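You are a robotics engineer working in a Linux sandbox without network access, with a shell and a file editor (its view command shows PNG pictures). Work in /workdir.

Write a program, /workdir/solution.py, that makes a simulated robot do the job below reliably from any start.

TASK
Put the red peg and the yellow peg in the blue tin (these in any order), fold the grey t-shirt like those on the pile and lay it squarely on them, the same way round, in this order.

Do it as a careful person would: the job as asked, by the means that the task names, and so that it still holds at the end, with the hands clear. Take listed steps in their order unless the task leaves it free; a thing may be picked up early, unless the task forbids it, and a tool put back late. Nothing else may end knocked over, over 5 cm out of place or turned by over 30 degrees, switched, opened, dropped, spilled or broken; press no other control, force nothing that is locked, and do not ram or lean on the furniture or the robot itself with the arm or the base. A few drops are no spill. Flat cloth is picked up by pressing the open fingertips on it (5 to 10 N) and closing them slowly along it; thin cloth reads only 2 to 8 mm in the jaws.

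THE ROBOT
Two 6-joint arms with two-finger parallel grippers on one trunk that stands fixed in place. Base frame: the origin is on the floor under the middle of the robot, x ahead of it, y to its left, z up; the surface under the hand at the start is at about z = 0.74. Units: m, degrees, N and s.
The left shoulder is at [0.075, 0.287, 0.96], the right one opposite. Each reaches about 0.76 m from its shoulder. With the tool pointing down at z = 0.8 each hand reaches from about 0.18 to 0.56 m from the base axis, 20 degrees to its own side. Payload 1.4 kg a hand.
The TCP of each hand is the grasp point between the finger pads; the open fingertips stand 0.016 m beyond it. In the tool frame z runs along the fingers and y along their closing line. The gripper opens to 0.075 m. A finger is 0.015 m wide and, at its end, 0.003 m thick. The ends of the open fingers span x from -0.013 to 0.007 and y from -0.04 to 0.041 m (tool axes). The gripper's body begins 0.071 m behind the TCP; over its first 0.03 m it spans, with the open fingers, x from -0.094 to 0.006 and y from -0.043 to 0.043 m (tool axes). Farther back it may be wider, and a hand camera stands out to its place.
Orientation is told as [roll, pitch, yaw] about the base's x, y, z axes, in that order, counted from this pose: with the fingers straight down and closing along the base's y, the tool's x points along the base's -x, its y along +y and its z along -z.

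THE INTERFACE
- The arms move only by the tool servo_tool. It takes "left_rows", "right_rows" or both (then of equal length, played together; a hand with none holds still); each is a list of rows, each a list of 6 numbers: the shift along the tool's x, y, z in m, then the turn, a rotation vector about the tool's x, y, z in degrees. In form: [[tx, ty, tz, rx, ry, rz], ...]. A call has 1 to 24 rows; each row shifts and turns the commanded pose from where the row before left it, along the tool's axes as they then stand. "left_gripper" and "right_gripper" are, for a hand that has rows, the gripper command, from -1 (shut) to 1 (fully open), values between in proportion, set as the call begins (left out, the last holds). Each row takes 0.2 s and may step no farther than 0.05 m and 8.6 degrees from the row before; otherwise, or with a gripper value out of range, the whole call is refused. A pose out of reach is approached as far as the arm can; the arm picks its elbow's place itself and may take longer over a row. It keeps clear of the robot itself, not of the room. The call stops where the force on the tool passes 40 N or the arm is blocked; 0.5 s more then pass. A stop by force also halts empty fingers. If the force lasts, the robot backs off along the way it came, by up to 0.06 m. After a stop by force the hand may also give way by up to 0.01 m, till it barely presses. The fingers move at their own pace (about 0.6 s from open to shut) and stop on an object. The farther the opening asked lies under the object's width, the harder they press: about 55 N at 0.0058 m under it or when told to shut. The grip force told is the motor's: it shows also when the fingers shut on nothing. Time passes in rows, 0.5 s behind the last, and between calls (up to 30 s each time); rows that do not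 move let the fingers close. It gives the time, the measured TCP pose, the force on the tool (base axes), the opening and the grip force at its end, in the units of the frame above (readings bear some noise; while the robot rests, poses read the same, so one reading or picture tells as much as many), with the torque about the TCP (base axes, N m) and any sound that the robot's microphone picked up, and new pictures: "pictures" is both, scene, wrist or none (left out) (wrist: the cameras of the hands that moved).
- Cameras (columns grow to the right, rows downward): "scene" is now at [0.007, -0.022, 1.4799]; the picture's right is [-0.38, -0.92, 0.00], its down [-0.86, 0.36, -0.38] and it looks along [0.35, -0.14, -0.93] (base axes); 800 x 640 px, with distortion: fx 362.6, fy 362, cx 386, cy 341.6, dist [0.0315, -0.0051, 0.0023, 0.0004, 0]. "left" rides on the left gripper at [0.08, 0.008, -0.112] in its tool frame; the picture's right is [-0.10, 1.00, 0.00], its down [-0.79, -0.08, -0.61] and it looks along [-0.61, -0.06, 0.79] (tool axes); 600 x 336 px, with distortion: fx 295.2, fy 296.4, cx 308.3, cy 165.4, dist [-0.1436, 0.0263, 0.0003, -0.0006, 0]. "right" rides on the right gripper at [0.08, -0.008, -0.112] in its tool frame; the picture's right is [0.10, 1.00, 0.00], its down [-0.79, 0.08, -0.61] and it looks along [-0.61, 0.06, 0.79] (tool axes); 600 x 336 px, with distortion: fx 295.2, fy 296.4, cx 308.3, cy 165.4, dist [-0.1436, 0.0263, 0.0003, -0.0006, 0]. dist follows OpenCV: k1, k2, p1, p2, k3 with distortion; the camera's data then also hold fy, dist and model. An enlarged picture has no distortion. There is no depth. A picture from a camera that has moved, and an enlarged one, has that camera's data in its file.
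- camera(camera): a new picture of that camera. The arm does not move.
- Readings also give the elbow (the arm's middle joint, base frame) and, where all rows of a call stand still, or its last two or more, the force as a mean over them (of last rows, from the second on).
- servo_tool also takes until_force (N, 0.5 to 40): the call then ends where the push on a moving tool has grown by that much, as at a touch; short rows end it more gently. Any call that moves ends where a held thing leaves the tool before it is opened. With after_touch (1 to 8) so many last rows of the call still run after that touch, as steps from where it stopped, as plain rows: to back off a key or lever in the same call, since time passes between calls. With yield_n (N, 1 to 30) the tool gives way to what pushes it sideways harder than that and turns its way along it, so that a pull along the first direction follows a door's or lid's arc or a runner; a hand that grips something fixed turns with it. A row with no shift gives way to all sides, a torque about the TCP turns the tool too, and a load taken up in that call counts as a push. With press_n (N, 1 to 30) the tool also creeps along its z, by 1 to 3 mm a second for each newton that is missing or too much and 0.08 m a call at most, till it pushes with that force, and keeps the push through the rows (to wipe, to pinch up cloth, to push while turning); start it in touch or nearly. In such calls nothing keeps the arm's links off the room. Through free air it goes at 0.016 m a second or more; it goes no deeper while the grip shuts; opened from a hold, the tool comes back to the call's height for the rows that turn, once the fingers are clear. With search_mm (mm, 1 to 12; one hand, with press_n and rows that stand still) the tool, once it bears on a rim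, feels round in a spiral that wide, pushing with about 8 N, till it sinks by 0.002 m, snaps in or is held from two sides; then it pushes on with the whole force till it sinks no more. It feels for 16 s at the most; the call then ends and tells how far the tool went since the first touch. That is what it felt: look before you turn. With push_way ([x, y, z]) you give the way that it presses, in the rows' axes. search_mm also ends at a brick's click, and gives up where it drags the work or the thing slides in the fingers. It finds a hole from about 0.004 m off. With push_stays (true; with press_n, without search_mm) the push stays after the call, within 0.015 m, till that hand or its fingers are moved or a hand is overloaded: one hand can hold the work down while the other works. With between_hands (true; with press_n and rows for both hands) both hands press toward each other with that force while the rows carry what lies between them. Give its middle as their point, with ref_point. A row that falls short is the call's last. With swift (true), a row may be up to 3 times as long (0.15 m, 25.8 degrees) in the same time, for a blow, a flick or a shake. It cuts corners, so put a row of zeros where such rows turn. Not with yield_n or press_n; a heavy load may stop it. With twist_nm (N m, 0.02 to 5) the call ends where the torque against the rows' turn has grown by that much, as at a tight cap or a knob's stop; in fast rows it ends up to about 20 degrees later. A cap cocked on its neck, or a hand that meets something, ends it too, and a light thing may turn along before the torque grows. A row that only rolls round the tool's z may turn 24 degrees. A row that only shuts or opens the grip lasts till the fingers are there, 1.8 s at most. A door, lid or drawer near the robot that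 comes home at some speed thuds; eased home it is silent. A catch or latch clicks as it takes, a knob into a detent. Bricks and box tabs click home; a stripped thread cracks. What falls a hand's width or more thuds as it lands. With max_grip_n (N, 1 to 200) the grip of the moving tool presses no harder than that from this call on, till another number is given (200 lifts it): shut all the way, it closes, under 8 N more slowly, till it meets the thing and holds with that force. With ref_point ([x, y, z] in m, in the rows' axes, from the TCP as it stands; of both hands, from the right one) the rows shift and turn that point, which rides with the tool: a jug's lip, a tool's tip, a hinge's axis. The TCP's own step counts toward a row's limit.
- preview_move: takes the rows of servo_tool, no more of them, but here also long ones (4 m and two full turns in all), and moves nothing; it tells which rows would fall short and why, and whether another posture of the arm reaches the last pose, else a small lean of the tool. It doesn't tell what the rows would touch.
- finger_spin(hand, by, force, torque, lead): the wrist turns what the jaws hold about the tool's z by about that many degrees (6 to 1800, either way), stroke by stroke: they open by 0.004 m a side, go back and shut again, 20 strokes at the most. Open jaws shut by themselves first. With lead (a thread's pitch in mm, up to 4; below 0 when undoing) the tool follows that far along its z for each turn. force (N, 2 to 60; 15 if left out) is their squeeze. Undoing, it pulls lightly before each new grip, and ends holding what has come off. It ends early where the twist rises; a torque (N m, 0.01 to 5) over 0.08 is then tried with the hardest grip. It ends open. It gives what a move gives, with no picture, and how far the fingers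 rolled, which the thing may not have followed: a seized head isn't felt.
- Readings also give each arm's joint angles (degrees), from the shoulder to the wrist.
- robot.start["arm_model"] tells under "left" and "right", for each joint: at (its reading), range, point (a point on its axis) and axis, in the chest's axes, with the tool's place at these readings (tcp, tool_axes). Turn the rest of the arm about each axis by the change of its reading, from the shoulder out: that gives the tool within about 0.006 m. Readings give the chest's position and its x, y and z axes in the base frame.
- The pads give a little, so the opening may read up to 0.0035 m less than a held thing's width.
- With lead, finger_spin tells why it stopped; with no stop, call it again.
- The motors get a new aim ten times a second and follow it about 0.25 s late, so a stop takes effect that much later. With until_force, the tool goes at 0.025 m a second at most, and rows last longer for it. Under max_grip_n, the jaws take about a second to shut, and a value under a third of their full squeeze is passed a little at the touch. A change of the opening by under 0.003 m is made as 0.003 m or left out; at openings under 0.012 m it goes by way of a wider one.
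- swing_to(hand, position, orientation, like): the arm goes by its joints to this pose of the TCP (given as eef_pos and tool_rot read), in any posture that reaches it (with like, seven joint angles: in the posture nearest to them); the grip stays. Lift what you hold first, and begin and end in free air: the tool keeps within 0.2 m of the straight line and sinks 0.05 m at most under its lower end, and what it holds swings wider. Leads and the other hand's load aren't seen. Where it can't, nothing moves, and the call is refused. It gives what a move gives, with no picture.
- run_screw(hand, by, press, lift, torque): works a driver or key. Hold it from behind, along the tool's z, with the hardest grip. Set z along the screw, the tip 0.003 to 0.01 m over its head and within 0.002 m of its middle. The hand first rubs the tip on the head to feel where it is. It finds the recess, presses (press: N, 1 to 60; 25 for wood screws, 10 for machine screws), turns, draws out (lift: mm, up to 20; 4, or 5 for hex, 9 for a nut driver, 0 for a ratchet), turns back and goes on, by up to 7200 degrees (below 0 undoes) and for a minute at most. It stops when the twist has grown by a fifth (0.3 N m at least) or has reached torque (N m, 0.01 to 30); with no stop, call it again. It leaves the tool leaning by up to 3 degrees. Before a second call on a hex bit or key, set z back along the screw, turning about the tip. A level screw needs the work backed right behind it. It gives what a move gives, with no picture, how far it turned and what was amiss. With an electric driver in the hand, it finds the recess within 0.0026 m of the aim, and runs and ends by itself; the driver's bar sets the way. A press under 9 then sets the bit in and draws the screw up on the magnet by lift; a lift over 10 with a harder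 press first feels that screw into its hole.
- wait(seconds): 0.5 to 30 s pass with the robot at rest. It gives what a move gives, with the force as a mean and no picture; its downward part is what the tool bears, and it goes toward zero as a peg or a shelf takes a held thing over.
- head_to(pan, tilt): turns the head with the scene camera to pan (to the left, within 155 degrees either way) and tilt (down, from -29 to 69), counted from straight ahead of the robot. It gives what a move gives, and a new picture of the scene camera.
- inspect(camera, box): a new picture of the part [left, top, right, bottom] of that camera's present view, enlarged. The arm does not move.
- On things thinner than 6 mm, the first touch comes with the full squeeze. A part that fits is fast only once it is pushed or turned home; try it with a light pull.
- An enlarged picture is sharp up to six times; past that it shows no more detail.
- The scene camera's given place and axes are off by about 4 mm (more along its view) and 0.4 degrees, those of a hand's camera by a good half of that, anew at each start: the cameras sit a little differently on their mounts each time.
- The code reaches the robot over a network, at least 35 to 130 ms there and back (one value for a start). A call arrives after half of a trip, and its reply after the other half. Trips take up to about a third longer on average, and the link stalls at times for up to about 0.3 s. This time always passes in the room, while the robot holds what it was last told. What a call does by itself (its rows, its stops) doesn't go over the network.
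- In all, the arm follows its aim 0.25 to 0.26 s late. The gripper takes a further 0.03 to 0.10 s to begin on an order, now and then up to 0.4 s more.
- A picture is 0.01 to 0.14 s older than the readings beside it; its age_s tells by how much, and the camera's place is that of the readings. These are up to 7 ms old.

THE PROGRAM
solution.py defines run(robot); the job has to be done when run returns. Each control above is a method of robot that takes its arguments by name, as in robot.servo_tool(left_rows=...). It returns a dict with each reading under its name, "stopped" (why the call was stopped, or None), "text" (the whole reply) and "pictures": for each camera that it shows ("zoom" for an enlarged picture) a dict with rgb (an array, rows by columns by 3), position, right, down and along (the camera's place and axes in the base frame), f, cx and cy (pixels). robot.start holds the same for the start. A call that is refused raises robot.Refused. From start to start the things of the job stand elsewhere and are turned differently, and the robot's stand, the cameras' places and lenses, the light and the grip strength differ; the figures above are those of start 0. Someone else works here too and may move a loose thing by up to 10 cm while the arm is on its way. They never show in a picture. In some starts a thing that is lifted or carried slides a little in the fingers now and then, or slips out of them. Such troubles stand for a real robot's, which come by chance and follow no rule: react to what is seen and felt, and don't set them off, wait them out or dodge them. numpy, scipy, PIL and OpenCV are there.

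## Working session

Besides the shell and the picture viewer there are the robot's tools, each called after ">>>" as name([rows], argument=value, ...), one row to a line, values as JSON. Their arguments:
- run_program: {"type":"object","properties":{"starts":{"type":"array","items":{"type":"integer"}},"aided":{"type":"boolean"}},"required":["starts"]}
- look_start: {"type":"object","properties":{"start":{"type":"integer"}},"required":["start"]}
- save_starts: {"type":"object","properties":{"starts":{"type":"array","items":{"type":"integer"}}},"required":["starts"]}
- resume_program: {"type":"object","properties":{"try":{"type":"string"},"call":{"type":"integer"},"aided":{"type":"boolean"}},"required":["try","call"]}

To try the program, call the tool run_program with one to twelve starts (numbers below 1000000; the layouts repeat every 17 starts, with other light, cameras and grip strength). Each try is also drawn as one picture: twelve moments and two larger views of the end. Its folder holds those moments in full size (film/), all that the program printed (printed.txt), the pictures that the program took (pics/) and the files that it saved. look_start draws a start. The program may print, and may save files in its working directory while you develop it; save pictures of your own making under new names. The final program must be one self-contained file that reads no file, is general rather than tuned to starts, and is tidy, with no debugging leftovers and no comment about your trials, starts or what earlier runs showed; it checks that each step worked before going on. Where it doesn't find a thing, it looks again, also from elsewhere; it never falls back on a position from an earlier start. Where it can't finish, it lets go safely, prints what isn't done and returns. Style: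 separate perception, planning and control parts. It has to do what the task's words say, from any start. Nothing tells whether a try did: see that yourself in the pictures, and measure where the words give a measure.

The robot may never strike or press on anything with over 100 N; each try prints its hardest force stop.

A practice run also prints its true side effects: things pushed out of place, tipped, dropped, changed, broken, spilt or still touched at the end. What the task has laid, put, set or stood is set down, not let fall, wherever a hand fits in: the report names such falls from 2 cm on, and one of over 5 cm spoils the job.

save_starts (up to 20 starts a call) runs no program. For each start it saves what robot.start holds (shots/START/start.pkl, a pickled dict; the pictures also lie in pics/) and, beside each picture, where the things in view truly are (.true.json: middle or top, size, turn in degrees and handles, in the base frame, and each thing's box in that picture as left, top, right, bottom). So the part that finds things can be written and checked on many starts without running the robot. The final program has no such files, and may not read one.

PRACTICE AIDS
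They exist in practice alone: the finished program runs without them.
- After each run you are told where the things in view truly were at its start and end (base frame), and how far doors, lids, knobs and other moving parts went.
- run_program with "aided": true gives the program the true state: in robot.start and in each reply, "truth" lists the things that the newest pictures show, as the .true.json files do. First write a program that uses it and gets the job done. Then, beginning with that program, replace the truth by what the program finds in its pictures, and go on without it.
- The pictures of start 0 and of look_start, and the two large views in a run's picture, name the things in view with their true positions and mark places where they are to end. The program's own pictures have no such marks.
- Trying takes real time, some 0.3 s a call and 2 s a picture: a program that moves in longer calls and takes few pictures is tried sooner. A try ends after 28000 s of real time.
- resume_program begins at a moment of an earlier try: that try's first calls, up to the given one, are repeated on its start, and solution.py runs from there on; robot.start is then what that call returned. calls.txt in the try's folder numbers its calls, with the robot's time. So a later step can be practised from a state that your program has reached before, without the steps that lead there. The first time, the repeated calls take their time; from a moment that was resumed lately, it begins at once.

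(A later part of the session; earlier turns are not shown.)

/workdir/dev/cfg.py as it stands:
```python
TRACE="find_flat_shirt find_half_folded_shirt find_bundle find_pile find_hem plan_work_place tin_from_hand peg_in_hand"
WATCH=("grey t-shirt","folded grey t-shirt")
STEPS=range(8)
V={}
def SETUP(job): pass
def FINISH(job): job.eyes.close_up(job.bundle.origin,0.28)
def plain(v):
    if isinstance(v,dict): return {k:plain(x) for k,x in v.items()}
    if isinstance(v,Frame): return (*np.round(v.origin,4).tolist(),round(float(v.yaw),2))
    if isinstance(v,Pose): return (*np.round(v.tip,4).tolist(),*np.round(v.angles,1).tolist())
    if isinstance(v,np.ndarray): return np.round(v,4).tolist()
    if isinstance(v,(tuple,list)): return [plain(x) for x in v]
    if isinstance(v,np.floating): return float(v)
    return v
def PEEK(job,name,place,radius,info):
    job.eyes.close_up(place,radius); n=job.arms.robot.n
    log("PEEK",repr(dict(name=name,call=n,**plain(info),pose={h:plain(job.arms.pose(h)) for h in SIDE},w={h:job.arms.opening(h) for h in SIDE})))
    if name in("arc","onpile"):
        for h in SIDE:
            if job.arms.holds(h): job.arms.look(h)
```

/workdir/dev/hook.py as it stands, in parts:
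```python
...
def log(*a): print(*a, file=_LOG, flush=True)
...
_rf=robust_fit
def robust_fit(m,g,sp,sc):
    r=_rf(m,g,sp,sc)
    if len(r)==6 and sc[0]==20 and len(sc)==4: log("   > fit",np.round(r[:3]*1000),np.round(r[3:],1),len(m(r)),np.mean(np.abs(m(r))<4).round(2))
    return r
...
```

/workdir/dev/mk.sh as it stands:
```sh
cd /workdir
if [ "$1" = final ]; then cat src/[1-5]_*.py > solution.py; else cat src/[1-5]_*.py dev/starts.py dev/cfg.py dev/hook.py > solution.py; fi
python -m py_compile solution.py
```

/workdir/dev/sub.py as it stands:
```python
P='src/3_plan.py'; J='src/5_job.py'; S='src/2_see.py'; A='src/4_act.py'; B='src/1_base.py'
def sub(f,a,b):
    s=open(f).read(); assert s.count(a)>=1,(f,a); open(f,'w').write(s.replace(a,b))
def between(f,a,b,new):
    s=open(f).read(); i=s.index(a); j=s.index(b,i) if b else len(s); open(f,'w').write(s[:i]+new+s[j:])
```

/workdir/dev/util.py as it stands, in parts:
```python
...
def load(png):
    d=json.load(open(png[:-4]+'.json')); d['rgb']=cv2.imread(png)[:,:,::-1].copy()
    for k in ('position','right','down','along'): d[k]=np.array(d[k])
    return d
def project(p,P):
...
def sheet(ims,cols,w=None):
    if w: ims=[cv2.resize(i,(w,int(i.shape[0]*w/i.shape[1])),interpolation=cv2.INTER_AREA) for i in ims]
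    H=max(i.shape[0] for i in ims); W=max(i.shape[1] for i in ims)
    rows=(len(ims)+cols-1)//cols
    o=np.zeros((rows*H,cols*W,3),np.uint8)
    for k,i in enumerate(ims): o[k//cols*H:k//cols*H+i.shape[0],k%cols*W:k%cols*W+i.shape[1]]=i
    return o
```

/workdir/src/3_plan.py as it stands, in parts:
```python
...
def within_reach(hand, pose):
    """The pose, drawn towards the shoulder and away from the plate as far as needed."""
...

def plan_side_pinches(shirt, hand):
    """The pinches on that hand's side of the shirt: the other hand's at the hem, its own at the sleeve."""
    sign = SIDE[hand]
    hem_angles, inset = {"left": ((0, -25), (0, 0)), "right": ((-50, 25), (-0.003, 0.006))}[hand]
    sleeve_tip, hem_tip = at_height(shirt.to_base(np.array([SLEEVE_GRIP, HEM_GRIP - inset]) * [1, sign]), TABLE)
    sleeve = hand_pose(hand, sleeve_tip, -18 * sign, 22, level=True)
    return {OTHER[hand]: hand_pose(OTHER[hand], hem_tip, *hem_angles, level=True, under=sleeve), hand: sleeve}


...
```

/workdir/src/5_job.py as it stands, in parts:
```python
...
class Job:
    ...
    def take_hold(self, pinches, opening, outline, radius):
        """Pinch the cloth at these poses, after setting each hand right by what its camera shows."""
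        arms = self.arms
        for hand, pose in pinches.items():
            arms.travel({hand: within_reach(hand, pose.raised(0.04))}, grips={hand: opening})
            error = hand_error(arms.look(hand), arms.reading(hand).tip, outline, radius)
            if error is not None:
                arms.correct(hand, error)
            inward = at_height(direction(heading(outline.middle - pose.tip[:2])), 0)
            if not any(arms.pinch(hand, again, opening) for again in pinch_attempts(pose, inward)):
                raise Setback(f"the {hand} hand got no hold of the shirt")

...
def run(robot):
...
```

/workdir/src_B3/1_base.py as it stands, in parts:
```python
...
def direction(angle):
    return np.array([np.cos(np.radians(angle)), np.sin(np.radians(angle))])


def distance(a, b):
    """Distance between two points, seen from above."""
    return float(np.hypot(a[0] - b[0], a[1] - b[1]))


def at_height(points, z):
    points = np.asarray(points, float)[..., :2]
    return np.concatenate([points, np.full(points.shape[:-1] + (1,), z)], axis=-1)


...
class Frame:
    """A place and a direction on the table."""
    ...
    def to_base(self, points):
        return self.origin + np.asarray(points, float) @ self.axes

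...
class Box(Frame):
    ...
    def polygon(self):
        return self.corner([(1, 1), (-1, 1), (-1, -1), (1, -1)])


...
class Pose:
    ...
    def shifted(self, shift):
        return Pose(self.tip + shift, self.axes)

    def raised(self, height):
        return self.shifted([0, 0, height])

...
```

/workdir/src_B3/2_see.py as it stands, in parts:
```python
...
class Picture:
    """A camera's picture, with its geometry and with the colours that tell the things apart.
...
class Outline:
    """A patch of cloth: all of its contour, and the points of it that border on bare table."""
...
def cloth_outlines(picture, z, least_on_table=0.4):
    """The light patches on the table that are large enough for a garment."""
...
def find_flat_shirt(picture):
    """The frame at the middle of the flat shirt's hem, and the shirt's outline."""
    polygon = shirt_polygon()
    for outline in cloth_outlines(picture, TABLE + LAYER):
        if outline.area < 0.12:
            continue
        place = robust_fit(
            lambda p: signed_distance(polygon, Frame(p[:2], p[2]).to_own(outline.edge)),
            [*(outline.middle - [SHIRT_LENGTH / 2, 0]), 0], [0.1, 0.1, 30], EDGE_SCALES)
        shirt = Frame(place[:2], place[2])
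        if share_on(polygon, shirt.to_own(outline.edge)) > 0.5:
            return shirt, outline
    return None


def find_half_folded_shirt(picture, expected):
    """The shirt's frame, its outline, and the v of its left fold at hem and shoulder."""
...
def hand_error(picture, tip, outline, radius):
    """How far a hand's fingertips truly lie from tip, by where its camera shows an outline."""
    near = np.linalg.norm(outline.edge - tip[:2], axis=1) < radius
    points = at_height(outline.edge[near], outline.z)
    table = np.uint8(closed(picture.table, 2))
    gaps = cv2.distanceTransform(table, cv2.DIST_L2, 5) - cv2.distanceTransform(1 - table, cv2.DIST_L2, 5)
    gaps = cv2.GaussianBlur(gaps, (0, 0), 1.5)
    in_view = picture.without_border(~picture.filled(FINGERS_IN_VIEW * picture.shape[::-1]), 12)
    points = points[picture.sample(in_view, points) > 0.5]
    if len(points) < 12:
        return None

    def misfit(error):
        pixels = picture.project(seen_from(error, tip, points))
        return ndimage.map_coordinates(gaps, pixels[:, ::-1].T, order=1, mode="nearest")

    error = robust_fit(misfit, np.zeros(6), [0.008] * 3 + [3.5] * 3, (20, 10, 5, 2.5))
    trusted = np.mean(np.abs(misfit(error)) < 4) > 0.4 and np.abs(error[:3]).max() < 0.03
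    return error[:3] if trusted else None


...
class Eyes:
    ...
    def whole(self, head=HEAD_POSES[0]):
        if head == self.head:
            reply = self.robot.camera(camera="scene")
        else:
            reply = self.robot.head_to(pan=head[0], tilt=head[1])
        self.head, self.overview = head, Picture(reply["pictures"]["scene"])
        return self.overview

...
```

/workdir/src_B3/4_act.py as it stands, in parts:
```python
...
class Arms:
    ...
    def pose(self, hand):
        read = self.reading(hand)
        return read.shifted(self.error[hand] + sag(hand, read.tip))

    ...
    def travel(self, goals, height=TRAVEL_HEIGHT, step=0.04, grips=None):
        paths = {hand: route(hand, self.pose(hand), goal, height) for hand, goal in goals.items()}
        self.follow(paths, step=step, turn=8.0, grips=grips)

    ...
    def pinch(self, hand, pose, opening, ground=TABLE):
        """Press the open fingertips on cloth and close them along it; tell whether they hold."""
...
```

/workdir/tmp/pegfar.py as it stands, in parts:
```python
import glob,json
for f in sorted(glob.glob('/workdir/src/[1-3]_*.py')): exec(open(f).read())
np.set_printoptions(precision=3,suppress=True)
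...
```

View /workdir/tmp/a.png

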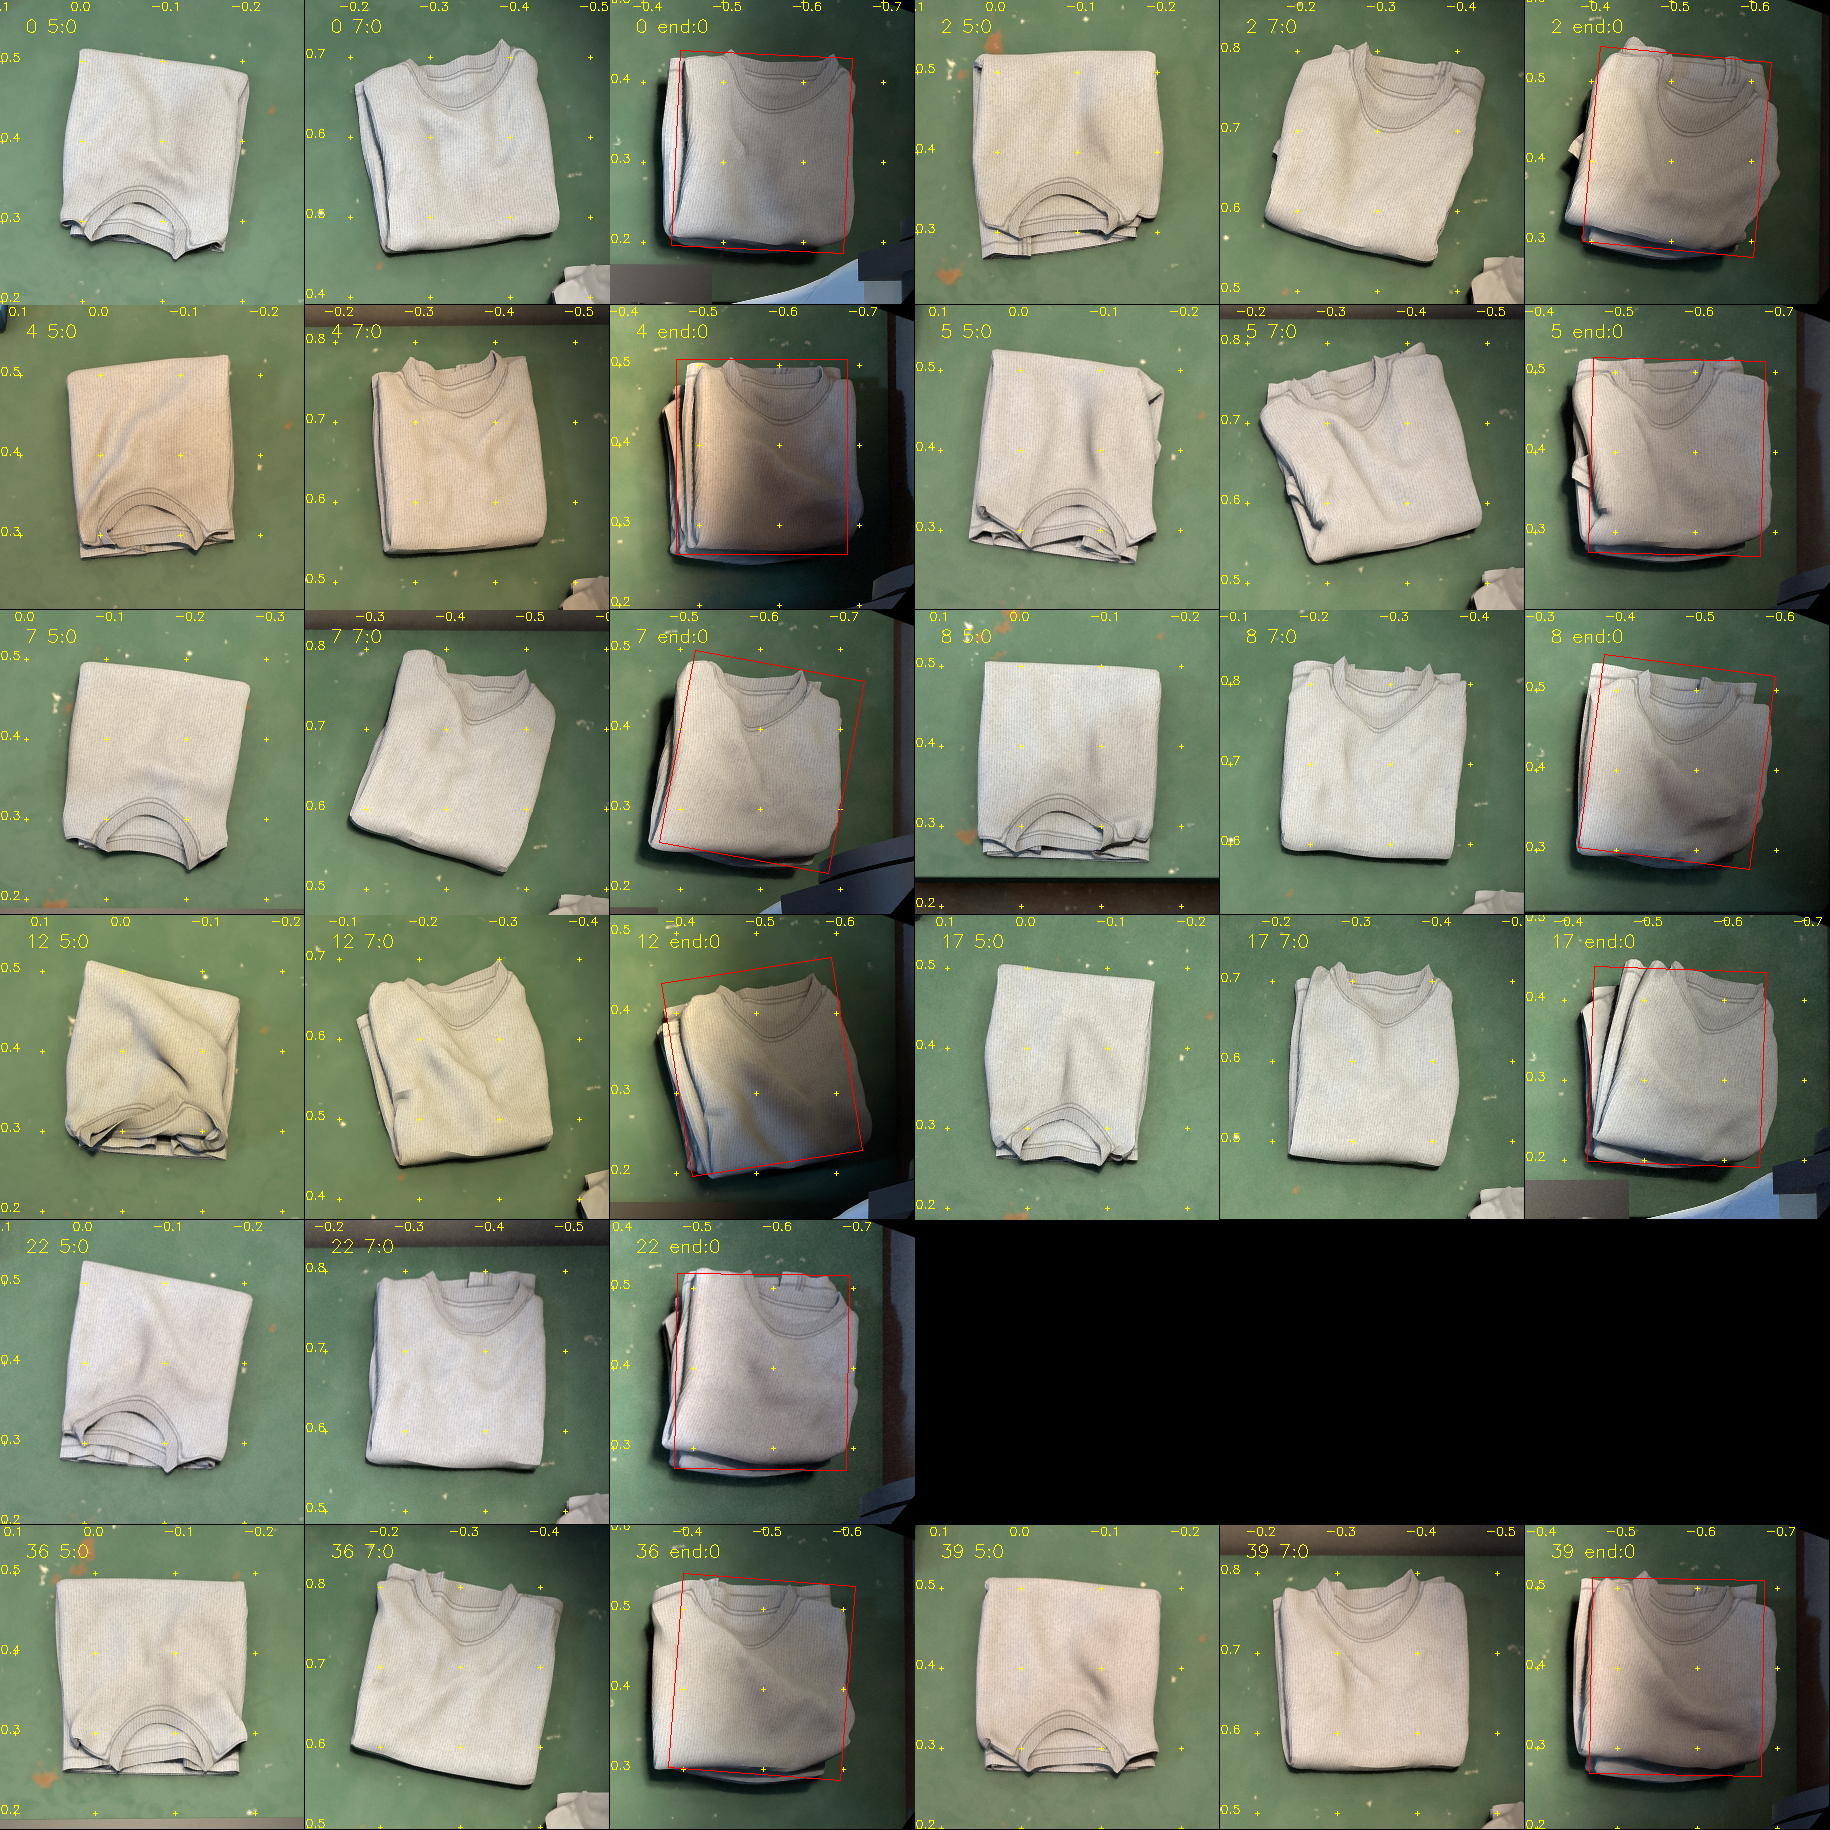

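```bash
cd /workdir && ls runs/040_start12/pics | grep png | tr '\n' ' '; cat dev/stages.py; grep -n "pic:" runs/040_start12/log.txt | awk '{print $2,$NF}' | tr '\n' ' '
```

```text
000_left.png 000_right.png 000_scene.png 003_scene.png 004_zoom.png 005_zoom.png 006_zoom.png 008_left.png 017_left.png 027_zoom.png 028_zoom.png 029_zoom.png 030_zoom.png 031_zoom.png 034_left.png 042_left.png 052_zoom.png 053_zoom.png 054_scene.png 055_zoom.png 059_right.png 083_left.png 102_zoom.png 104_left.png 115_right.png 132_zoom.png 143_zoom.png 145_left.png 155_right.png 164_zoom.png 172_zoom.png 173_zoom.png 174_zoom.png 186_zoom.png 198_zoom.png 199_zoom.png 200_zoom.png 210_zoom.png 211_zoom.png 214_right.png 230_zoom.png import sys,re; sys.path.insert(0,'/workdir/dev')
from util import *
# usage: stages.py runpattern half res  step:index ...   (pictures of the shirt, centred on what was found)
pat,half,res=sys.argv[1],float(sys.argv[2]),float(sys.argv[3]); want=[w.split(':') for w in sys.argv[4:] if ':' in w]
cols=[int(w) for w in sys.argv[4:] if ':' not in w]
ims=[]
for run in sorted(glob.glob(f'/workdir/runs/{pat}'),key=lambda r:int(r.split('start')[-1].split('_')[0])):
    files=sorted(glob.glob(run+'/pics/*zoom.png')); L=open(run+'/log.txt').read().split('\n')
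    shots={}; k=0; step=None; pile=None
    for n,l in enumerate(L):
        if l.startswith('=='):
            step=l.split()[1].strip(';'); m=re.search(r'pile=Box\(\[\s*(\S+)\s+(\S+?)\s*\],(\S+?),',l); pile=m and [float(x) for x in m.groups()]
        if 'pic:zoom' in l:
            nxt=' '.join(x for x in L[n+1:n+3] if x.startswith('   >'))
            m=re.search(r'> (find_\w+): \(?(?:Box|Frame)\(\[\s*(\S+)\s+(\S+?)\s*\],([-\d.]+)',nxt)
            if step=='end' and pile: c=pile[:2]
            elif m and m[1]!='find_pile': c=[float(m[2])+(0.24 if 'shirt' in m[1] else 0.1 if 'hem' in m[1] else 0),float(m[3])]
            elif step=='end': c=[0.45,-0.06]
            else: c=None
            if c and k<len(files): shots.setdefault(step,[]).append((files[k],c,pile))
            k+=1
    for s,i in want:
        try: f,c,pile=shots[s][int(i)]
        except (KeyError,IndexError): ims.append(np.zeros((10,10,3),np.uint8)); continue
        hx,hy=half,min(half,0.2)
        z=0.79 if s=='end' and pile else 0.748
        im=top(load(f),z,(c[0]-hx,c[0]+hx),(c[1]-hy,c[1]+hy),res=res)
        im=np.uint8(np.clip(im*(235./max(np.percentile(im,99.3),1)),0,255))
        if s=='end' and pile:
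            a=np.radians(pile[2]); R=np.array([[np.cos(a),np.sin(a)],[-np.sin(a),np.cos(a)]])
            P=np.array([(1,1),(1,-1),(-1,-1),(-1,1)])*[0.122,0.1075]@R
            cv2.polylines(im,[np.int32(np.c_[(hy-P[:,1])/res,(hx-P[:,0])/res])],True,(0,0,255),1)
        cv2.putText(im,f"{run.split('start')[-1]} {s}:{i}",(25,32),0,0.6,(0,255,255),1); ims.append(im)
cv2.imwrite('/workdir/tmp/a.png',sheet(ims,cols[0] if cols else len(want)))
2 pic:scene 3 pic:zoom 4 pic:zoom 5 pic:zoom 7 pic:left 14 pic:left 22 pic:zoom 23 pic:zoom 24 pic:zoom 25 pic:zoom 26 pic:zoom 28 pic:left 35 pic:left 43 pic:zoom 44 pic:zoom 45 pic:scene 46 pic:zoom 49 pic:right 68 pic:left 83 pic:zoom 85 pic:left 94 pic:right 0.0 pic:zoom 0.0 pic:zoom 0.0 pic:left 0.0 pic:right 0.0 pic:zoom 0.0 pic:zoom 0.0 pic:zoom 0.0 pic:zoom 0.0 pic:zoom 0.0 pic:zoom 0.0 pic:zoom 0.0 pic:zoom 0.0 pic:zoom 0.0 pic:zoom 0.0 pic:right 0.0 pic:zoom 
```

```bash
cd /workdir && cat dev/util.py | head -60; python - <<'EOF'
import sys; sys.path.insert(0,'/workdir/dev')
from util import *
d=load('/workdir/runs/040_start12/pics/055_zoom.png')
p=Picture(d); sh,o=find_flat_shirt(p)
a=cv2.cvtColor(np.ascontiguousarray(d['rgb']),cv2.COLOR_RGB2BGR)
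for q in p.project(at_height(o.contour,o.z)): cv2.circle(a,tuple(map(int,q)),1,(255,0,0),-1)
for q in p.project(at_height(o.edge,o.z)): cv2.circle(a,tuple(map(int,q)),2,(0,0,255),-1)
b=cv2.imread('/workdir/runs/040_start12/pics/059_right.png')
a=cv2.resize(a,None,fx=0.8,fy=0.8)
H=max(a.shape[0],b.shape[0]); o=np.zeros((H,a.shape[1]+b.shape[1],3),np.uint8); o[:a.shape[0],:a.shape[1]]=a; o[:b.shape[0],a.shape[1]:]=b; cv2.imwrite('/workdir/tmp/a.png',o)
EOF
```

```text
import numpy as np, cv2, pickle, json, glob
def load(png):
    d=json.load(open(png[:-4]+'.json')); d['rgb']=cv2.imread(png)[:,:,::-1].copy()
    for k in ('position','right','down','along'): d[k]=np.array(d[k])
    return d
def project(p,P):
    P=np.asarray(P,float)-p['position']
    x=P@p['right']; y=P@p['down']; z=P@p['along']
    z=np.where(z>1e-3,z,np.nan)
    x=x/z;y=y/z
    k1,k2,p1,p2,k3=p.get('dist',[0]*5) if p.get('dist') is not None else [0]*5
    r2=x*x+y*y; g=1+k1*r2+k2*r2*r2+k3*r2**3
    xd=x*g+2*p1*x*y+p2*(r2+2*x*x); yd=y*g+p1*(r2+2*y*y)+2*p2*x*y
    u=p['f']*xd+p['cx']; v=p.get('fy',p['f'])*yd+p['cy']
    bad=r2>3
    return np.stack([np.where(bad,np.nan,u),np.where(bad,np.nan,v)],-1)
def ray(p,uv):
    K=np.array([[p['f'],0,p['cx']],[0,p.get('fy',p['f']),p['cy']],[0,0,1.]])
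    n=cv2.undistortPoints(np.array(uv,float).reshape(-1,1,2),K,np.array(p.get('dist',[0]*5),float)).reshape(-1,2)
    return n[:,:1]*p['right']+n[:,1:]*p['down']+p['along']
def onplane(p,uv,z):
    d=ray(p,uv); return p['position']+d*((z-p['position'][2])/d[:,2:3])
def top(p,z=0.743,x=(0.1,0.85),y=(-0.8,0.35),res=0.00125,grid=True):
    xs=np.arange(x[1],x[0],-res); ys=np.arange(y[1],y[0],-res)
    Y,X=np.meshgrid(ys,xs)
    uv=np.nan_to_num(project(p,np.stack([X,Y,X*0+z],-1)),nan=-10).astype(np.float32)
    im=cv2.remap(p['rgb'],uv[...,0],uv[...,1],cv2.INTER_LINEAR)[:,:,::-1].copy()
    if grid:
        for gx in np.arange(np.ceil(x[0]*10)/10,x[1],0.1):
            r=int(round((x[1]-gx)/res)); cv2.putText(im,'%.1f'%gx,(0,r),0,0.4,(0,255,255),1)
            for gy in np.arange(np.ceil(y[0]*10)/10,y[1],0.1):
                c=int(round((y[1]-gy)/res)); cv2.drawMarker(im,(c,r),(0,255,255),0,5,1)
        for gy in np.arange(np.ceil(y[0]*10)/10,y[1],0.1):
            c=int(round((y[1]-gy)/res)); cv2.putText(im,'%.1f'%gy,(c-12,10),0,0.4,(0,255,255),1)
    return im
def sheet(ims,cols,w=None):
    if w: ims=[cv2.resize(i,(w,int(i.shape[0]*w/i.shape[1])),interpolation=cv2.INTER_AREA) for i in ims]
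    H=max(i.shape[0] for i in ims); W=max(i.shape[1] for i in ims)
    rows=(len(ims)+cols-1)//cols
    o=np.zeros((rows*H,cols*W,3),np.uint8)
    for k,i in enumerate(ims): o[k//cols*H:k//cols*H+i.shape[0],k%cols*W:k%cols*W+i.shape[1]]=i
    return oTraceback (most recent call last):
  File "<stdin>", line 4, in <module>
NameError: name 'Picture' is not defined
```

```bash
cd /workdir && cat > dev/lib.py <<'EOF'
import sys,re,glob; sys.path.insert(0,'/workdir/dev')
from util import *
for _f in sorted(glob.glob('/workdir/src/[1-3]_*.py')): exec(open(_f).read())
np.set_printoptions(precision=3,suppress=True,linewidth=220)
def runs(pat): return sorted(glob.glob(f'/workdir/runs/{pat}'),key=lambda r:(r.split('_start')[0],int(r.split('start')[-1].split('_')[0])))
def name(run): return run.split('start')[-1]
def events(run):
    """list of dict(step, kind 'pic'|'peek'|'found'|'truth', ...) in order"""
    files={c:sorted(glob.glob(f'{run}/pics/*_{c}.png')) for c in ('zoom','scene','left','right')}
    for c in ('scene','left','right'): files[c]=[f for f in files[c] if '/000_' not in f]
    k={c:0 for c in files}; step=None; out=[]; last=None
    for l in open(run+'/log.txt'):
        if l.startswith('=='): step=l.split()[1].strip(';')
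        m=re.search(r'pic:(\w+)',l)
        if m and k[m[1]]<len(files[m[1]]):
            last=dict(step=step,cam=m[1],file=files[m[1]][k[m[1]]],found=[],peek=None,truth=last and last['truth']); k[m[1]]+=1; out.append(last)
        elif l.startswith('PEEK'): last['peek']=eval(l[5:])
        elif l.startswith('   >') and last: last['found'].append(l[5:].strip())
        elif l.startswith('      T') and last: last['truth']=eval('['+l[8:].replace(') (','),(')+']')
    return out
def fr(t): return Frame(np.array(t[:2]),t[2])
def bgr(d): return cv2.cvtColor(np.ascontiguousarray(d['rgb']),cv2.COLOR_RGB2BGR)
def dots(a,p,pts,z,col,r=1):
    for q in p.project(at_height(pts,z)): cv2.circle(a,tuple(map(int,q)),r,col,-1)
def poly(a,p,pts,z,col): cv2.polylines(a,[np.int32(p.project(at_height(pts,z)))],True,col,1)
def label(a,t): cv2.putText(a,t,(8,24),0,0.7,(0,255,255),2); return a
def show(ims,cols,w=None): cv2.imwrite('/workdir/tmp/a.png',sheet(ims,cols,w))
EOF
python - <<'EOF'
exec(open('/workdir/dev/lib.py').read())
d=load('/workdir/runs/040_start12/pics/055_zoom.png')
p=Picture(d); sh,o=find_flat_shirt(p); a=bgr(d)
dots(a,p,o.contour,o.z,(255,0,0)); dots(a,p,o.edge,o.z,(0,0,255),2)
show([a,cv2.imread('/workdir/runs/040_start12/pics/059_right.png')],2,600)
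EOF
```

```text
(no output)
```

View /workdir/tmp/a.png

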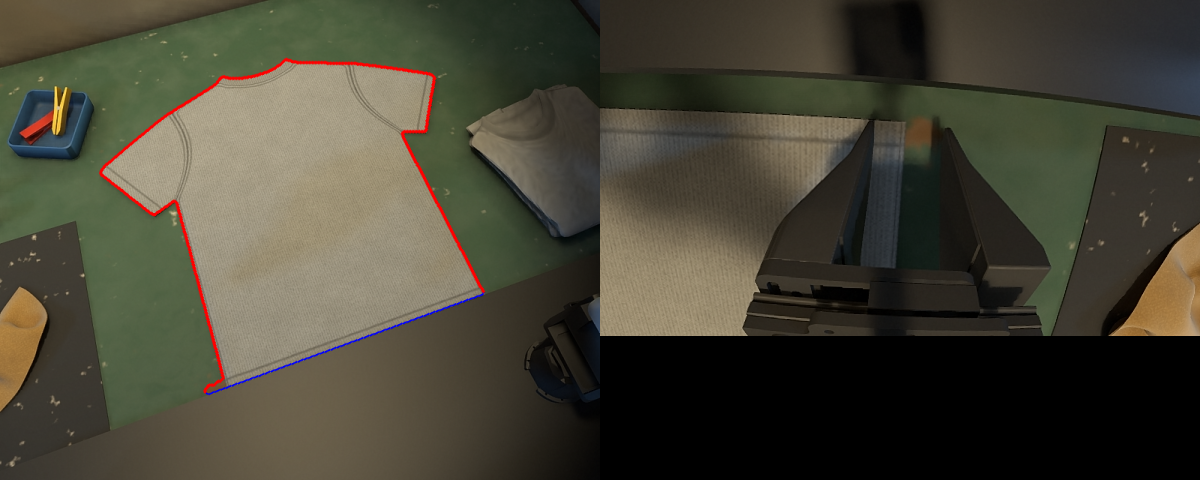

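```bash
cd /workdir && python - <<'EOF'
exec(open('/workdir/dev/lib.py').read())
for r in runs('040_start*'):
    E=events(r); o=[]
    for e in E:
        if e['cam'] in('left','right') and e['step'] not in '01': o.append(e['step']+e['cam'][0]+' '+(re.sub(r'[ ]+',' ',e['found'][0][4:]) if e['found'] else 'NONE'))
    f=[e for e in E if e['step']=='2' and e['cam']=='zoom'][0]
    t=[t for t in f['truth'] if t[0]=='grey t-shirt'][0]
    print(name(r),f['found'][0][18:48],np.mean(t[1][:2],axis=0),'|',' | '.join(o))
EOF
```

```text
0 Frame([ 0.1844 -0.1867],-0.1), [ 0.184 -0.18   0.742] | 2r NONE | 2l [ 1. -9. -0.] [ 0.9 0.4 -2. ] 94 0.99 | 3l [-1. 3. -4.] [ 2.3 -0.7 -3.4] 222 1.0 | 3r [-9. -3. -1.] [ 0.6 -0. -3.8] 139 0.76 | 4l [-8. -7. 1.] [ 4.2 -3.2 -0.4] 101 0.86 | 4r [-2. -9. -0.] [0.4 0.8 0.2] 106 0.61 | 7r [-3. -5. -1.] [ 0.3 0.4 -1. ] 27 0.96
2 Frame([ 0.2438 -0.1318],-0.4), [ 0.234 -0.13   0.742] | 2r [ 9. -2. -0.] [-1.1 -0.8 1.1] 150 0.88 | 2l [ 3. -4. 1.] [ 2.1 0.6 -2.4] 102 1.0 | 3l [ 2. 0. -1.] [0. 0.3 0.3] 103 0.0 | 3r [-0. 6. -6.] [-1.5 1.4 1. ] 110 1.0 | 4l [ 1. 3. -5.] [ 2.1 -1.3 -0. ] 95 0.92 | 4r [-12. -0. -6.] [-3.2 0.7 3.2] 75 0.95 | 7r [-2. 4. -1.] [-0.3 -0. 0.4] 29 1.0
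4 Frame([ 0.1809 -0.1864],0.2),  [ 0.184 -0.18   0.742] | 2r NONE | 2l [-1. -8. -3.] [-1.9 -0.1 0.1] 102 1.0 | 3l [-9. 4. 0.] [ 1.1 -0.1 1.1] 228 1.0 | 3r [-1. 0. -1.] [ 0.4 -0.3 0.1] 97 1.0 | 4l [-8. -3. -3.] [ 3.4 0.2 -0.6] 117 0.86 | 4r [-19. -1. -5.] [-0.6 -1.8 2.1] 84 0.92 | 7r [-4. -4. -1.] [-0.3 0.7 -0.2] 27 1.0
5 Frame([ 0.1897 -0.1778],0.1),  [ 0.184 -0.18   0.742] | 2r [-2. -4. 0.] [-0.5 -0. -0.4] 17 0.59 | 2l [ 2. 6. -0.] [ 2.7 2.4 -0.9] 94 0.97 | 3l [ 8. 14. -15.] [ 3. -0.2 -0.3] 210 0.97 | 3r [3. 6. 0.] [-1.9 0.2 0.6] 126 0.83 | 4l [ -5. 3. -10.] [ 2.6 0.4 -1.5] 83 0.87 | 4r [-1. -0. -3.] [-2.3 -0.4 0.3] 95 0.75 | 7r [-4. 5. -4.] [0.6 0.9 0.7] 25 1.0
7 Frame([ 0.1847 -0.2268],-0.2), [ 0.184 -0.23   0.742] | 2r [ 1. 4. -0.] [-0. 0. -0.] 14 0.21 | 2l [-0. -7. -1.] [-1.8 1.1 2.4] 103 0.97 | 3l [ -4. 5. -10.] [1.2 1.9 1.7] 157 1.0 | 3r [-0. 7. -0.] [-2.8 1.6 -0.7] 135 0.68 | 4l [-3. -1. -3.] [ 1. 0.2 -0.6] 147 0.82 | 4r [ 1. 2. -2.] [-2.5 -1. -0.3] 85 0.65 | 7r [-6. 7. -4.] [0.4 0.3 0.7] 31 1.0
8 Frame([ 0.2832 -0.1225],-0.2), [ 0.284 -0.13   0.742] | 2r [ 3. -4. -1.] [-0.5 -0.4 2. ] 129 1.0 | 2l [-4. 5. -5.] [0.3 1.5 0.2] 113 1.0 | 3l [ 7. 17. -8.] [ 4.2 -0.5 2. ] 224 0.99 | 3r [ 1. 11. -5.] [-1.2 1.7 1.9] 111 1.0 | 4l [ -2. 7. -10.] [ 4.4 -0. 1.5] 105 0.66 | 4r [-9. 2. -2.] [-3.5 -0.1 0.3] 123 0.87 | 7r [-8. 0. -2.] [-0.4 1. 0.8] 30 0.9
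12 Frame([ 0.1699 -0.1266],-0.2), [ 0.184 -0.13   0.742] | 2r NONE | 2l [-0. -7. -3.] [-0.6 0.8 -1.2] 98 1.0 | 3l [-14. -1. 4.] [-0. -2. -2.6] 241 1.0 | 3r [-4. 2. -6.] [-0. 0.6 2.2] 99 0.93 | 4l [-10. -10. -1.] [ 5.1 -3.3 -1.6] 106 0.85 | 4r [1. 2. 0.] [-1.9 -2. 1.1] 111 0.65 | 7r [-12. 4. -4.] [-0.8 0.1 2.1] 27 1.0
17 Frame([ 0.1854 -0.1804],0.3),  [ 0.184 -0.18   0.742] | 2r NONE | 2l [ 8. -5. 1.] [ 1.3 -0.1 -1.9] 92 1.0 | 3l [-1. 0. -1.] [ 2.3 -0.9 -2.9] 219 1.0 | 3r [-4. 1. -4.] [ 2.5 0.2 -0.9] 98 1.0 | 4l [-1. -3. 1.] [ 3.2 -2.2 -1.7] 124 0.85 | 4r [-3. -3. -4.] [-0.3 1.7 -0. ] 95 0.71 | 7r [-1. 4. -0.] [ 0.4 0.1 -2.3] 32 1.0
22 Frame([ 0.1892 -0.1861],0.2),  [ 0.184 -0.18   0.742] | 2r NONE | 2l [-4. 1. -4.] [ 2.9 2.8 -1.4] 104 1.0 | 3l [ 11. 12. -12.] [ 6.1 1.5 -1.8] 223 1.0 | 3r [-3. 0. -2.] [-1.3 1.4 1.5] 93 1.0 | 4l [-4. 2. -9.] [ 4.2 0.3 -2. ] 113 0.88 | 4r [-4. -2. -5.] [-1.2 0.4 0.9] 106 0.75 | 7r [-2. 4. -1.] [-0.2 0.1 1.9] 28 1.0
24 Frame([ 0.1909 -0.2355],0.2),  [ 0.184 -0.23   0.742] | 2r [-2. 3. 1.] [ 0.5 -0.1 0.3] 19 0.58 | 2l [ 2. -4. 0.] [-2.1 -1.1 2.4] 109 0.86
36 Frame([ 0.2397 -0.1283],0.5),  [ 0.234 -0.13   0.742] | 2r [ 8. 4. -1.] [-0.1 -0.7 1.8] 128 0.97 | 2l [ 1. 2. -1.] [ 0.8 1.2 -0.6] 98 0.95 | 3l [ 13. 17. -20.] [ 5.3 1.2 -1.7] 211 0.98 | 3r [-1. 7. -0.] [-3.9 1.8 1.1] 130 0.82 | 4l [-2. 3. -9.] [ 1.5 -0.1 -0.9] 86 0.83 | 4r [ 0. 1. -1.] [-3.7 -1.4 -0. ] 75 0.57 | 7r [-5. 1. -1.] [-0.5 0.9 1.9] 30 0.8
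39 Frame([ 0.183  -0.1743],-0.2), [ 0.185 -0.178  0.742] | 2r NONE | 2l [-11. 8. -6.] [ 2.7 4.6 -0.8] 106 1.0 | 3l [ 4. 20. -18.] [ 3.2 1.1 -0.6] 229 0.98 | 3r [ 0. 8. -4.] [-0.5 1.5 1.6] 93 1.0 | 4l [-10. 1. -17.] [ 3.2 0.8 -0.1] 99 0.84 | 4r [ 1. -3. 0.] [-1.5 0.1 -0.7] 99 0.73 | 7r [-9. 1. -2.] [0.2 1.5 0.4] 31 0.87
```

```bash
cd /workdir && python - <<'EOF'
exec(open('/workdir/dev/lib.py').read())
ims=[]
for s,st,c in ((2,'3','left'),(39,'3','left'),(4,'4','right')):
    E=events(f'runs/040_start{s}'); e=[e for e in E if e['step']==st and e['cam']==c][0]; z=[x for x in E[:E.index(e)] if x['cam']=='zoom'][-1]
    d=load(e['file']); p=Picture(d); a=bgr(d); o=max(cloth_outlines(Picture(load(z['file'])),0.743),key=lambda o:o.area)
    dots(a,p,o.edge,o.z,(0,0,255),1); ims+=[label(a,str(s)),cv2.cvtColor(np.uint8(p.table)*255,cv2.COLOR_GRAY2BGR)]
show(ims,2,500)
EOF
```

```text
(no output)
```

View /workdir/tmp/a.png

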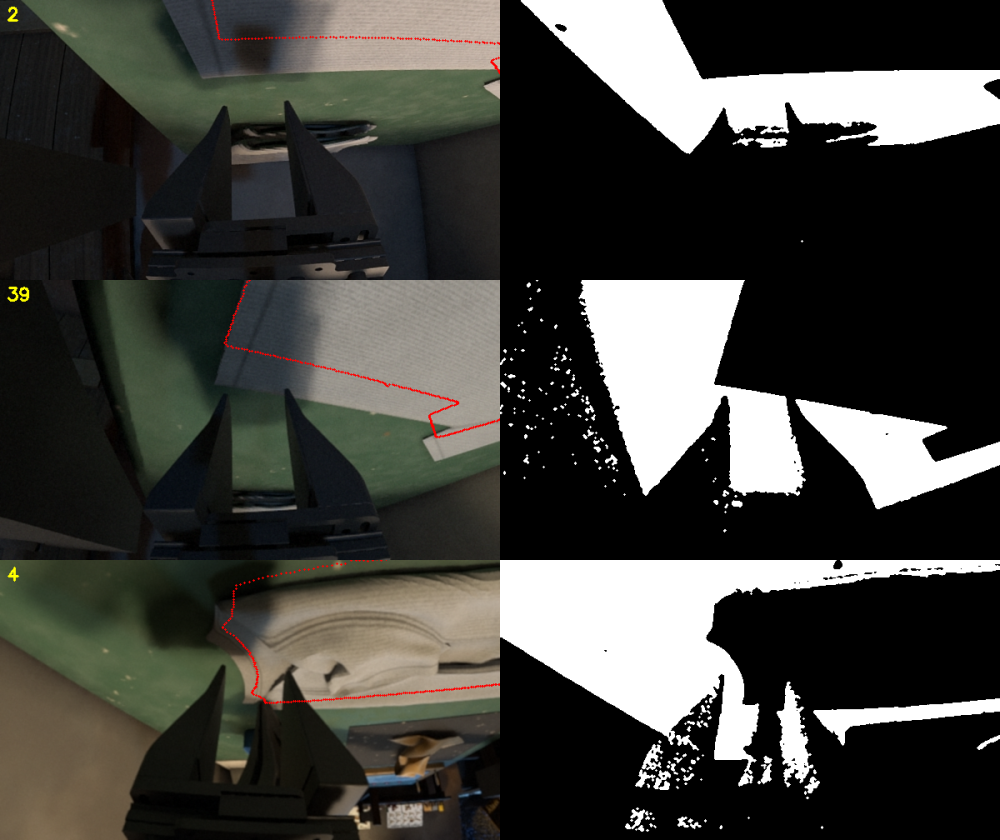

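```bash
cd /workdir && python - <<'EOF'
s=open('dev/lib.py').read()
s=s.replace("k={c:0 for c in files};","tips={}; k={c:0 for c in files};")
s=s.replace("        m=re.search(r'pic:(\\w+)',l)\n","        for h,v in re.findall(r' ([lr])\\d+ \\[([^\\]]*)\\]',l if 'servo' in l else ''): tips[{'l':'left','r':'right'}[h]]=np.array(v.split(),float)\n        m=re.search(r'pic:(\\w+)',l)\n")
s=s.replace("found=[],","found=[],tips=dict(tips),")
open('dev/lib.py','w').write(s)
EOF
cat > /tmp/e.py <<'EOF'
exec(open('dev/sub.py').read())
sub(S,'''    error = robust_fit(misfit, np.zeros(6), [0.008] * 3 + [3.5] * 3, (20, 10, 5, 2.5))
''','''    error = robust_fit(misfit, np.zeros(6), [0.008] * 3 + [3.5] * 3, (50, 20, 10, 5, 2.5))
''')
sub(S,'''            return shirt, outline
    return None


def find_half''','''            whole = shirt.to_base(along_sides(polygon))     # the arms' plate may hide the hem
            return shirt, Outline(whole, whole, outline.z)
    return None


def find_half''')
sub(B,'''def robust_fit(''','''def along_sides(polygon, spacing=0.003):
    """Points all round a polygon."""
    return np.vstack([np.linspace(a, b, 1 + int(distance(a, b) / spacing), endpoint=False)
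                      for a, b in zip(polygon, np.roll(polygon, -1, axis=0))])


def robust_fit(''')
sub(P,'''def plan_side_pinches(''','''def plan_lookout(hand, pinch, height=0.04):
    """A pose over a pinch from which the hand's camera sees the spot beyond the fingertips."""
    yaw, tilt, _ = pinch.angles
    ahead = max(0, 0.04 - height * np.tan(np.radians(min(tilt + 32, 80))))
    return within_reach(hand, pinch.shifted(at_height(ahead * direction(yaw), height)))


def plan_side_pinches(''')
sub(J,'arms.travel({hand: within_reach(hand, pose.raised(0.04))}, grips','arms.travel({hand: plan_lookout(hand, pose)}, grips')
sub('dev/hook.py','sc[0]==20 and len(sc)==4','sc[0]==50')
EOF
python /tmp/e.py; python - <<'EOF'
exec(open('/workdir/dev/lib.py').read())
for r in runs('040_start*'):
    E=events(r); o=[]
    for e in E:
        if e['cam'] in('left','right') and e['step'] in '234':
            z=[x for x in E[:E.index(e)] if x['cam']=='zoom'][-1]; zp=Picture(load(z['file']))
            ol=find_flat_shirt(zp)[1] if e['step']=='2' else max(cloth_outlines(zp,0.743 if e['step']=='3' else 0.746),key=lambda o:o.area)
            er=hand_error(Picture(load(e['file'])),e['tips'][e['cam']],ol,0.4 if e['step']!='4' else 0.25)
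            o.append(e['step']+e['cam'][0]+' '+str(None if er is None else np.round(er*1000).astype(int)))
    print(name(r),' | '.join(o))
EOF
```

```text
0 2r [-1  1  0] | 2l [  3 -12   2] | 3l [-1  4 -3] | 3r [-1 -5 -3] | 4l [-8 -5  2] | 4r [ 0 -8 -1]
2 2r [13  0  0] | 2l [ 5 -8  0] | 3l [ -1   5 -25] | 3r [ 0  6 -6] | 4l [ 2  3 -4] | 4r [-12  -1  -5]
4 2r [-4  0  0] | 2l [  1 -12  -2] | 3l [-9  3  0] | 3r [-1  1  0] | 4l [-8 -1  0] | 4r [-6 -2 -5]
5 2r [7 0 0] | 2l [5 2 0] | 3l [  8  16 -12] | 3r [ 4  5 -1] | 4l [ -5   3 -11] | 4r [-2  0 -4]
7 2r [ 9  0 -1] | 2l [ 0 -7  2] | 3l [ -4   5 -10] | 3r [ 1  7 -1] | 4l [-6 -1 -3] | 4r [-6  2  0]
8 2r [ 4 -1  0] | 2l [-4  3 -4] | 3l [ 7 18 -7] | 3r [ 1 11 -5] | 4l [  1   4 -12] | 4r [-10   2  -1]
12 2r [-14   1  -1] | 2l [ 0 -9 -3] | 3l [-14  -2   3] | 3r [-3  2 -6] | 4l [-12 -10  -1] | 4r [1 2 0]
17 2r [1 0 0] | 2l [12 -9  1] | 3l [-1  1 -1] | 3r [-4  1 -5] | 4l [-2 -4  1] | 4r [-1 -4 -1]
22 2r [9 0 0] | 2l [ 0 -2 -2] | 3l [ 11  14 -10] | 3r [-2  0 -3] | 4l [-4  2 -9] | 4r [-3 -4 -3]
24 2r [12  0  0] | 2l [ 1 -1  1]
36 2r [9 0 0] | 2l [2 0 0] | 3l [ 13  14 -22] | 3r [0 6 1] | 4l [-3  3 -9] | 4r [1 0 0]
39 2r [2 0 0] | 2l [-6  5 -8] | 3l [  4  21 -16] | 3r [ 1  8 -4] | 4l [ -8   2 -16] | 4r [-1 -1  1]
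```

```bash
cd /workdir && cat > /tmp/e.py <<'EOF'
exec(open('dev/sub.py').read())
sub(S,'''            whole = shirt.to_base(along_sides(polygon))     # the arms' plate may hide the hem
            return shirt, Outline(whole, whole, outline.z)
''','''            whole = shirt.to_base(along_sides(polygon))     # the arms' plate may hide the hem
            hidden = whole[np.linalg.norm(whole[:, None] - outline.edge, axis=-1).min(axis=1) > 0.012]
            return shirt, Outline(outline.contour, np.vstack([outline.edge, hidden]), outline.z)
''')
EOF
python /tmp/e.py; sh dev/mk.sh; python dev/dry.py 0 -0.18 0.184 2>&1 | tail -3 | cut -c1-200
```

```text
   r [ 0.52 -0.45  0.75](-59, 10, 7)
   r [ 0.5  -0.46  0.8 ](-59, 13, 7) [ 0.43 -0.51  0.84](-59, 16, 7) [ 0.34 -0.56  0.87](-59, 19, 8) [ 0.26 -0.61  0.87](-59, 22, 8) [ 0.25 -0.62  0.8 ](-59, 23, 8)
   r [ 0.23 -0.62  0.81](-59, 23, 8) [ 0.23 -0.62  0.87](-59, 23, 8)
```

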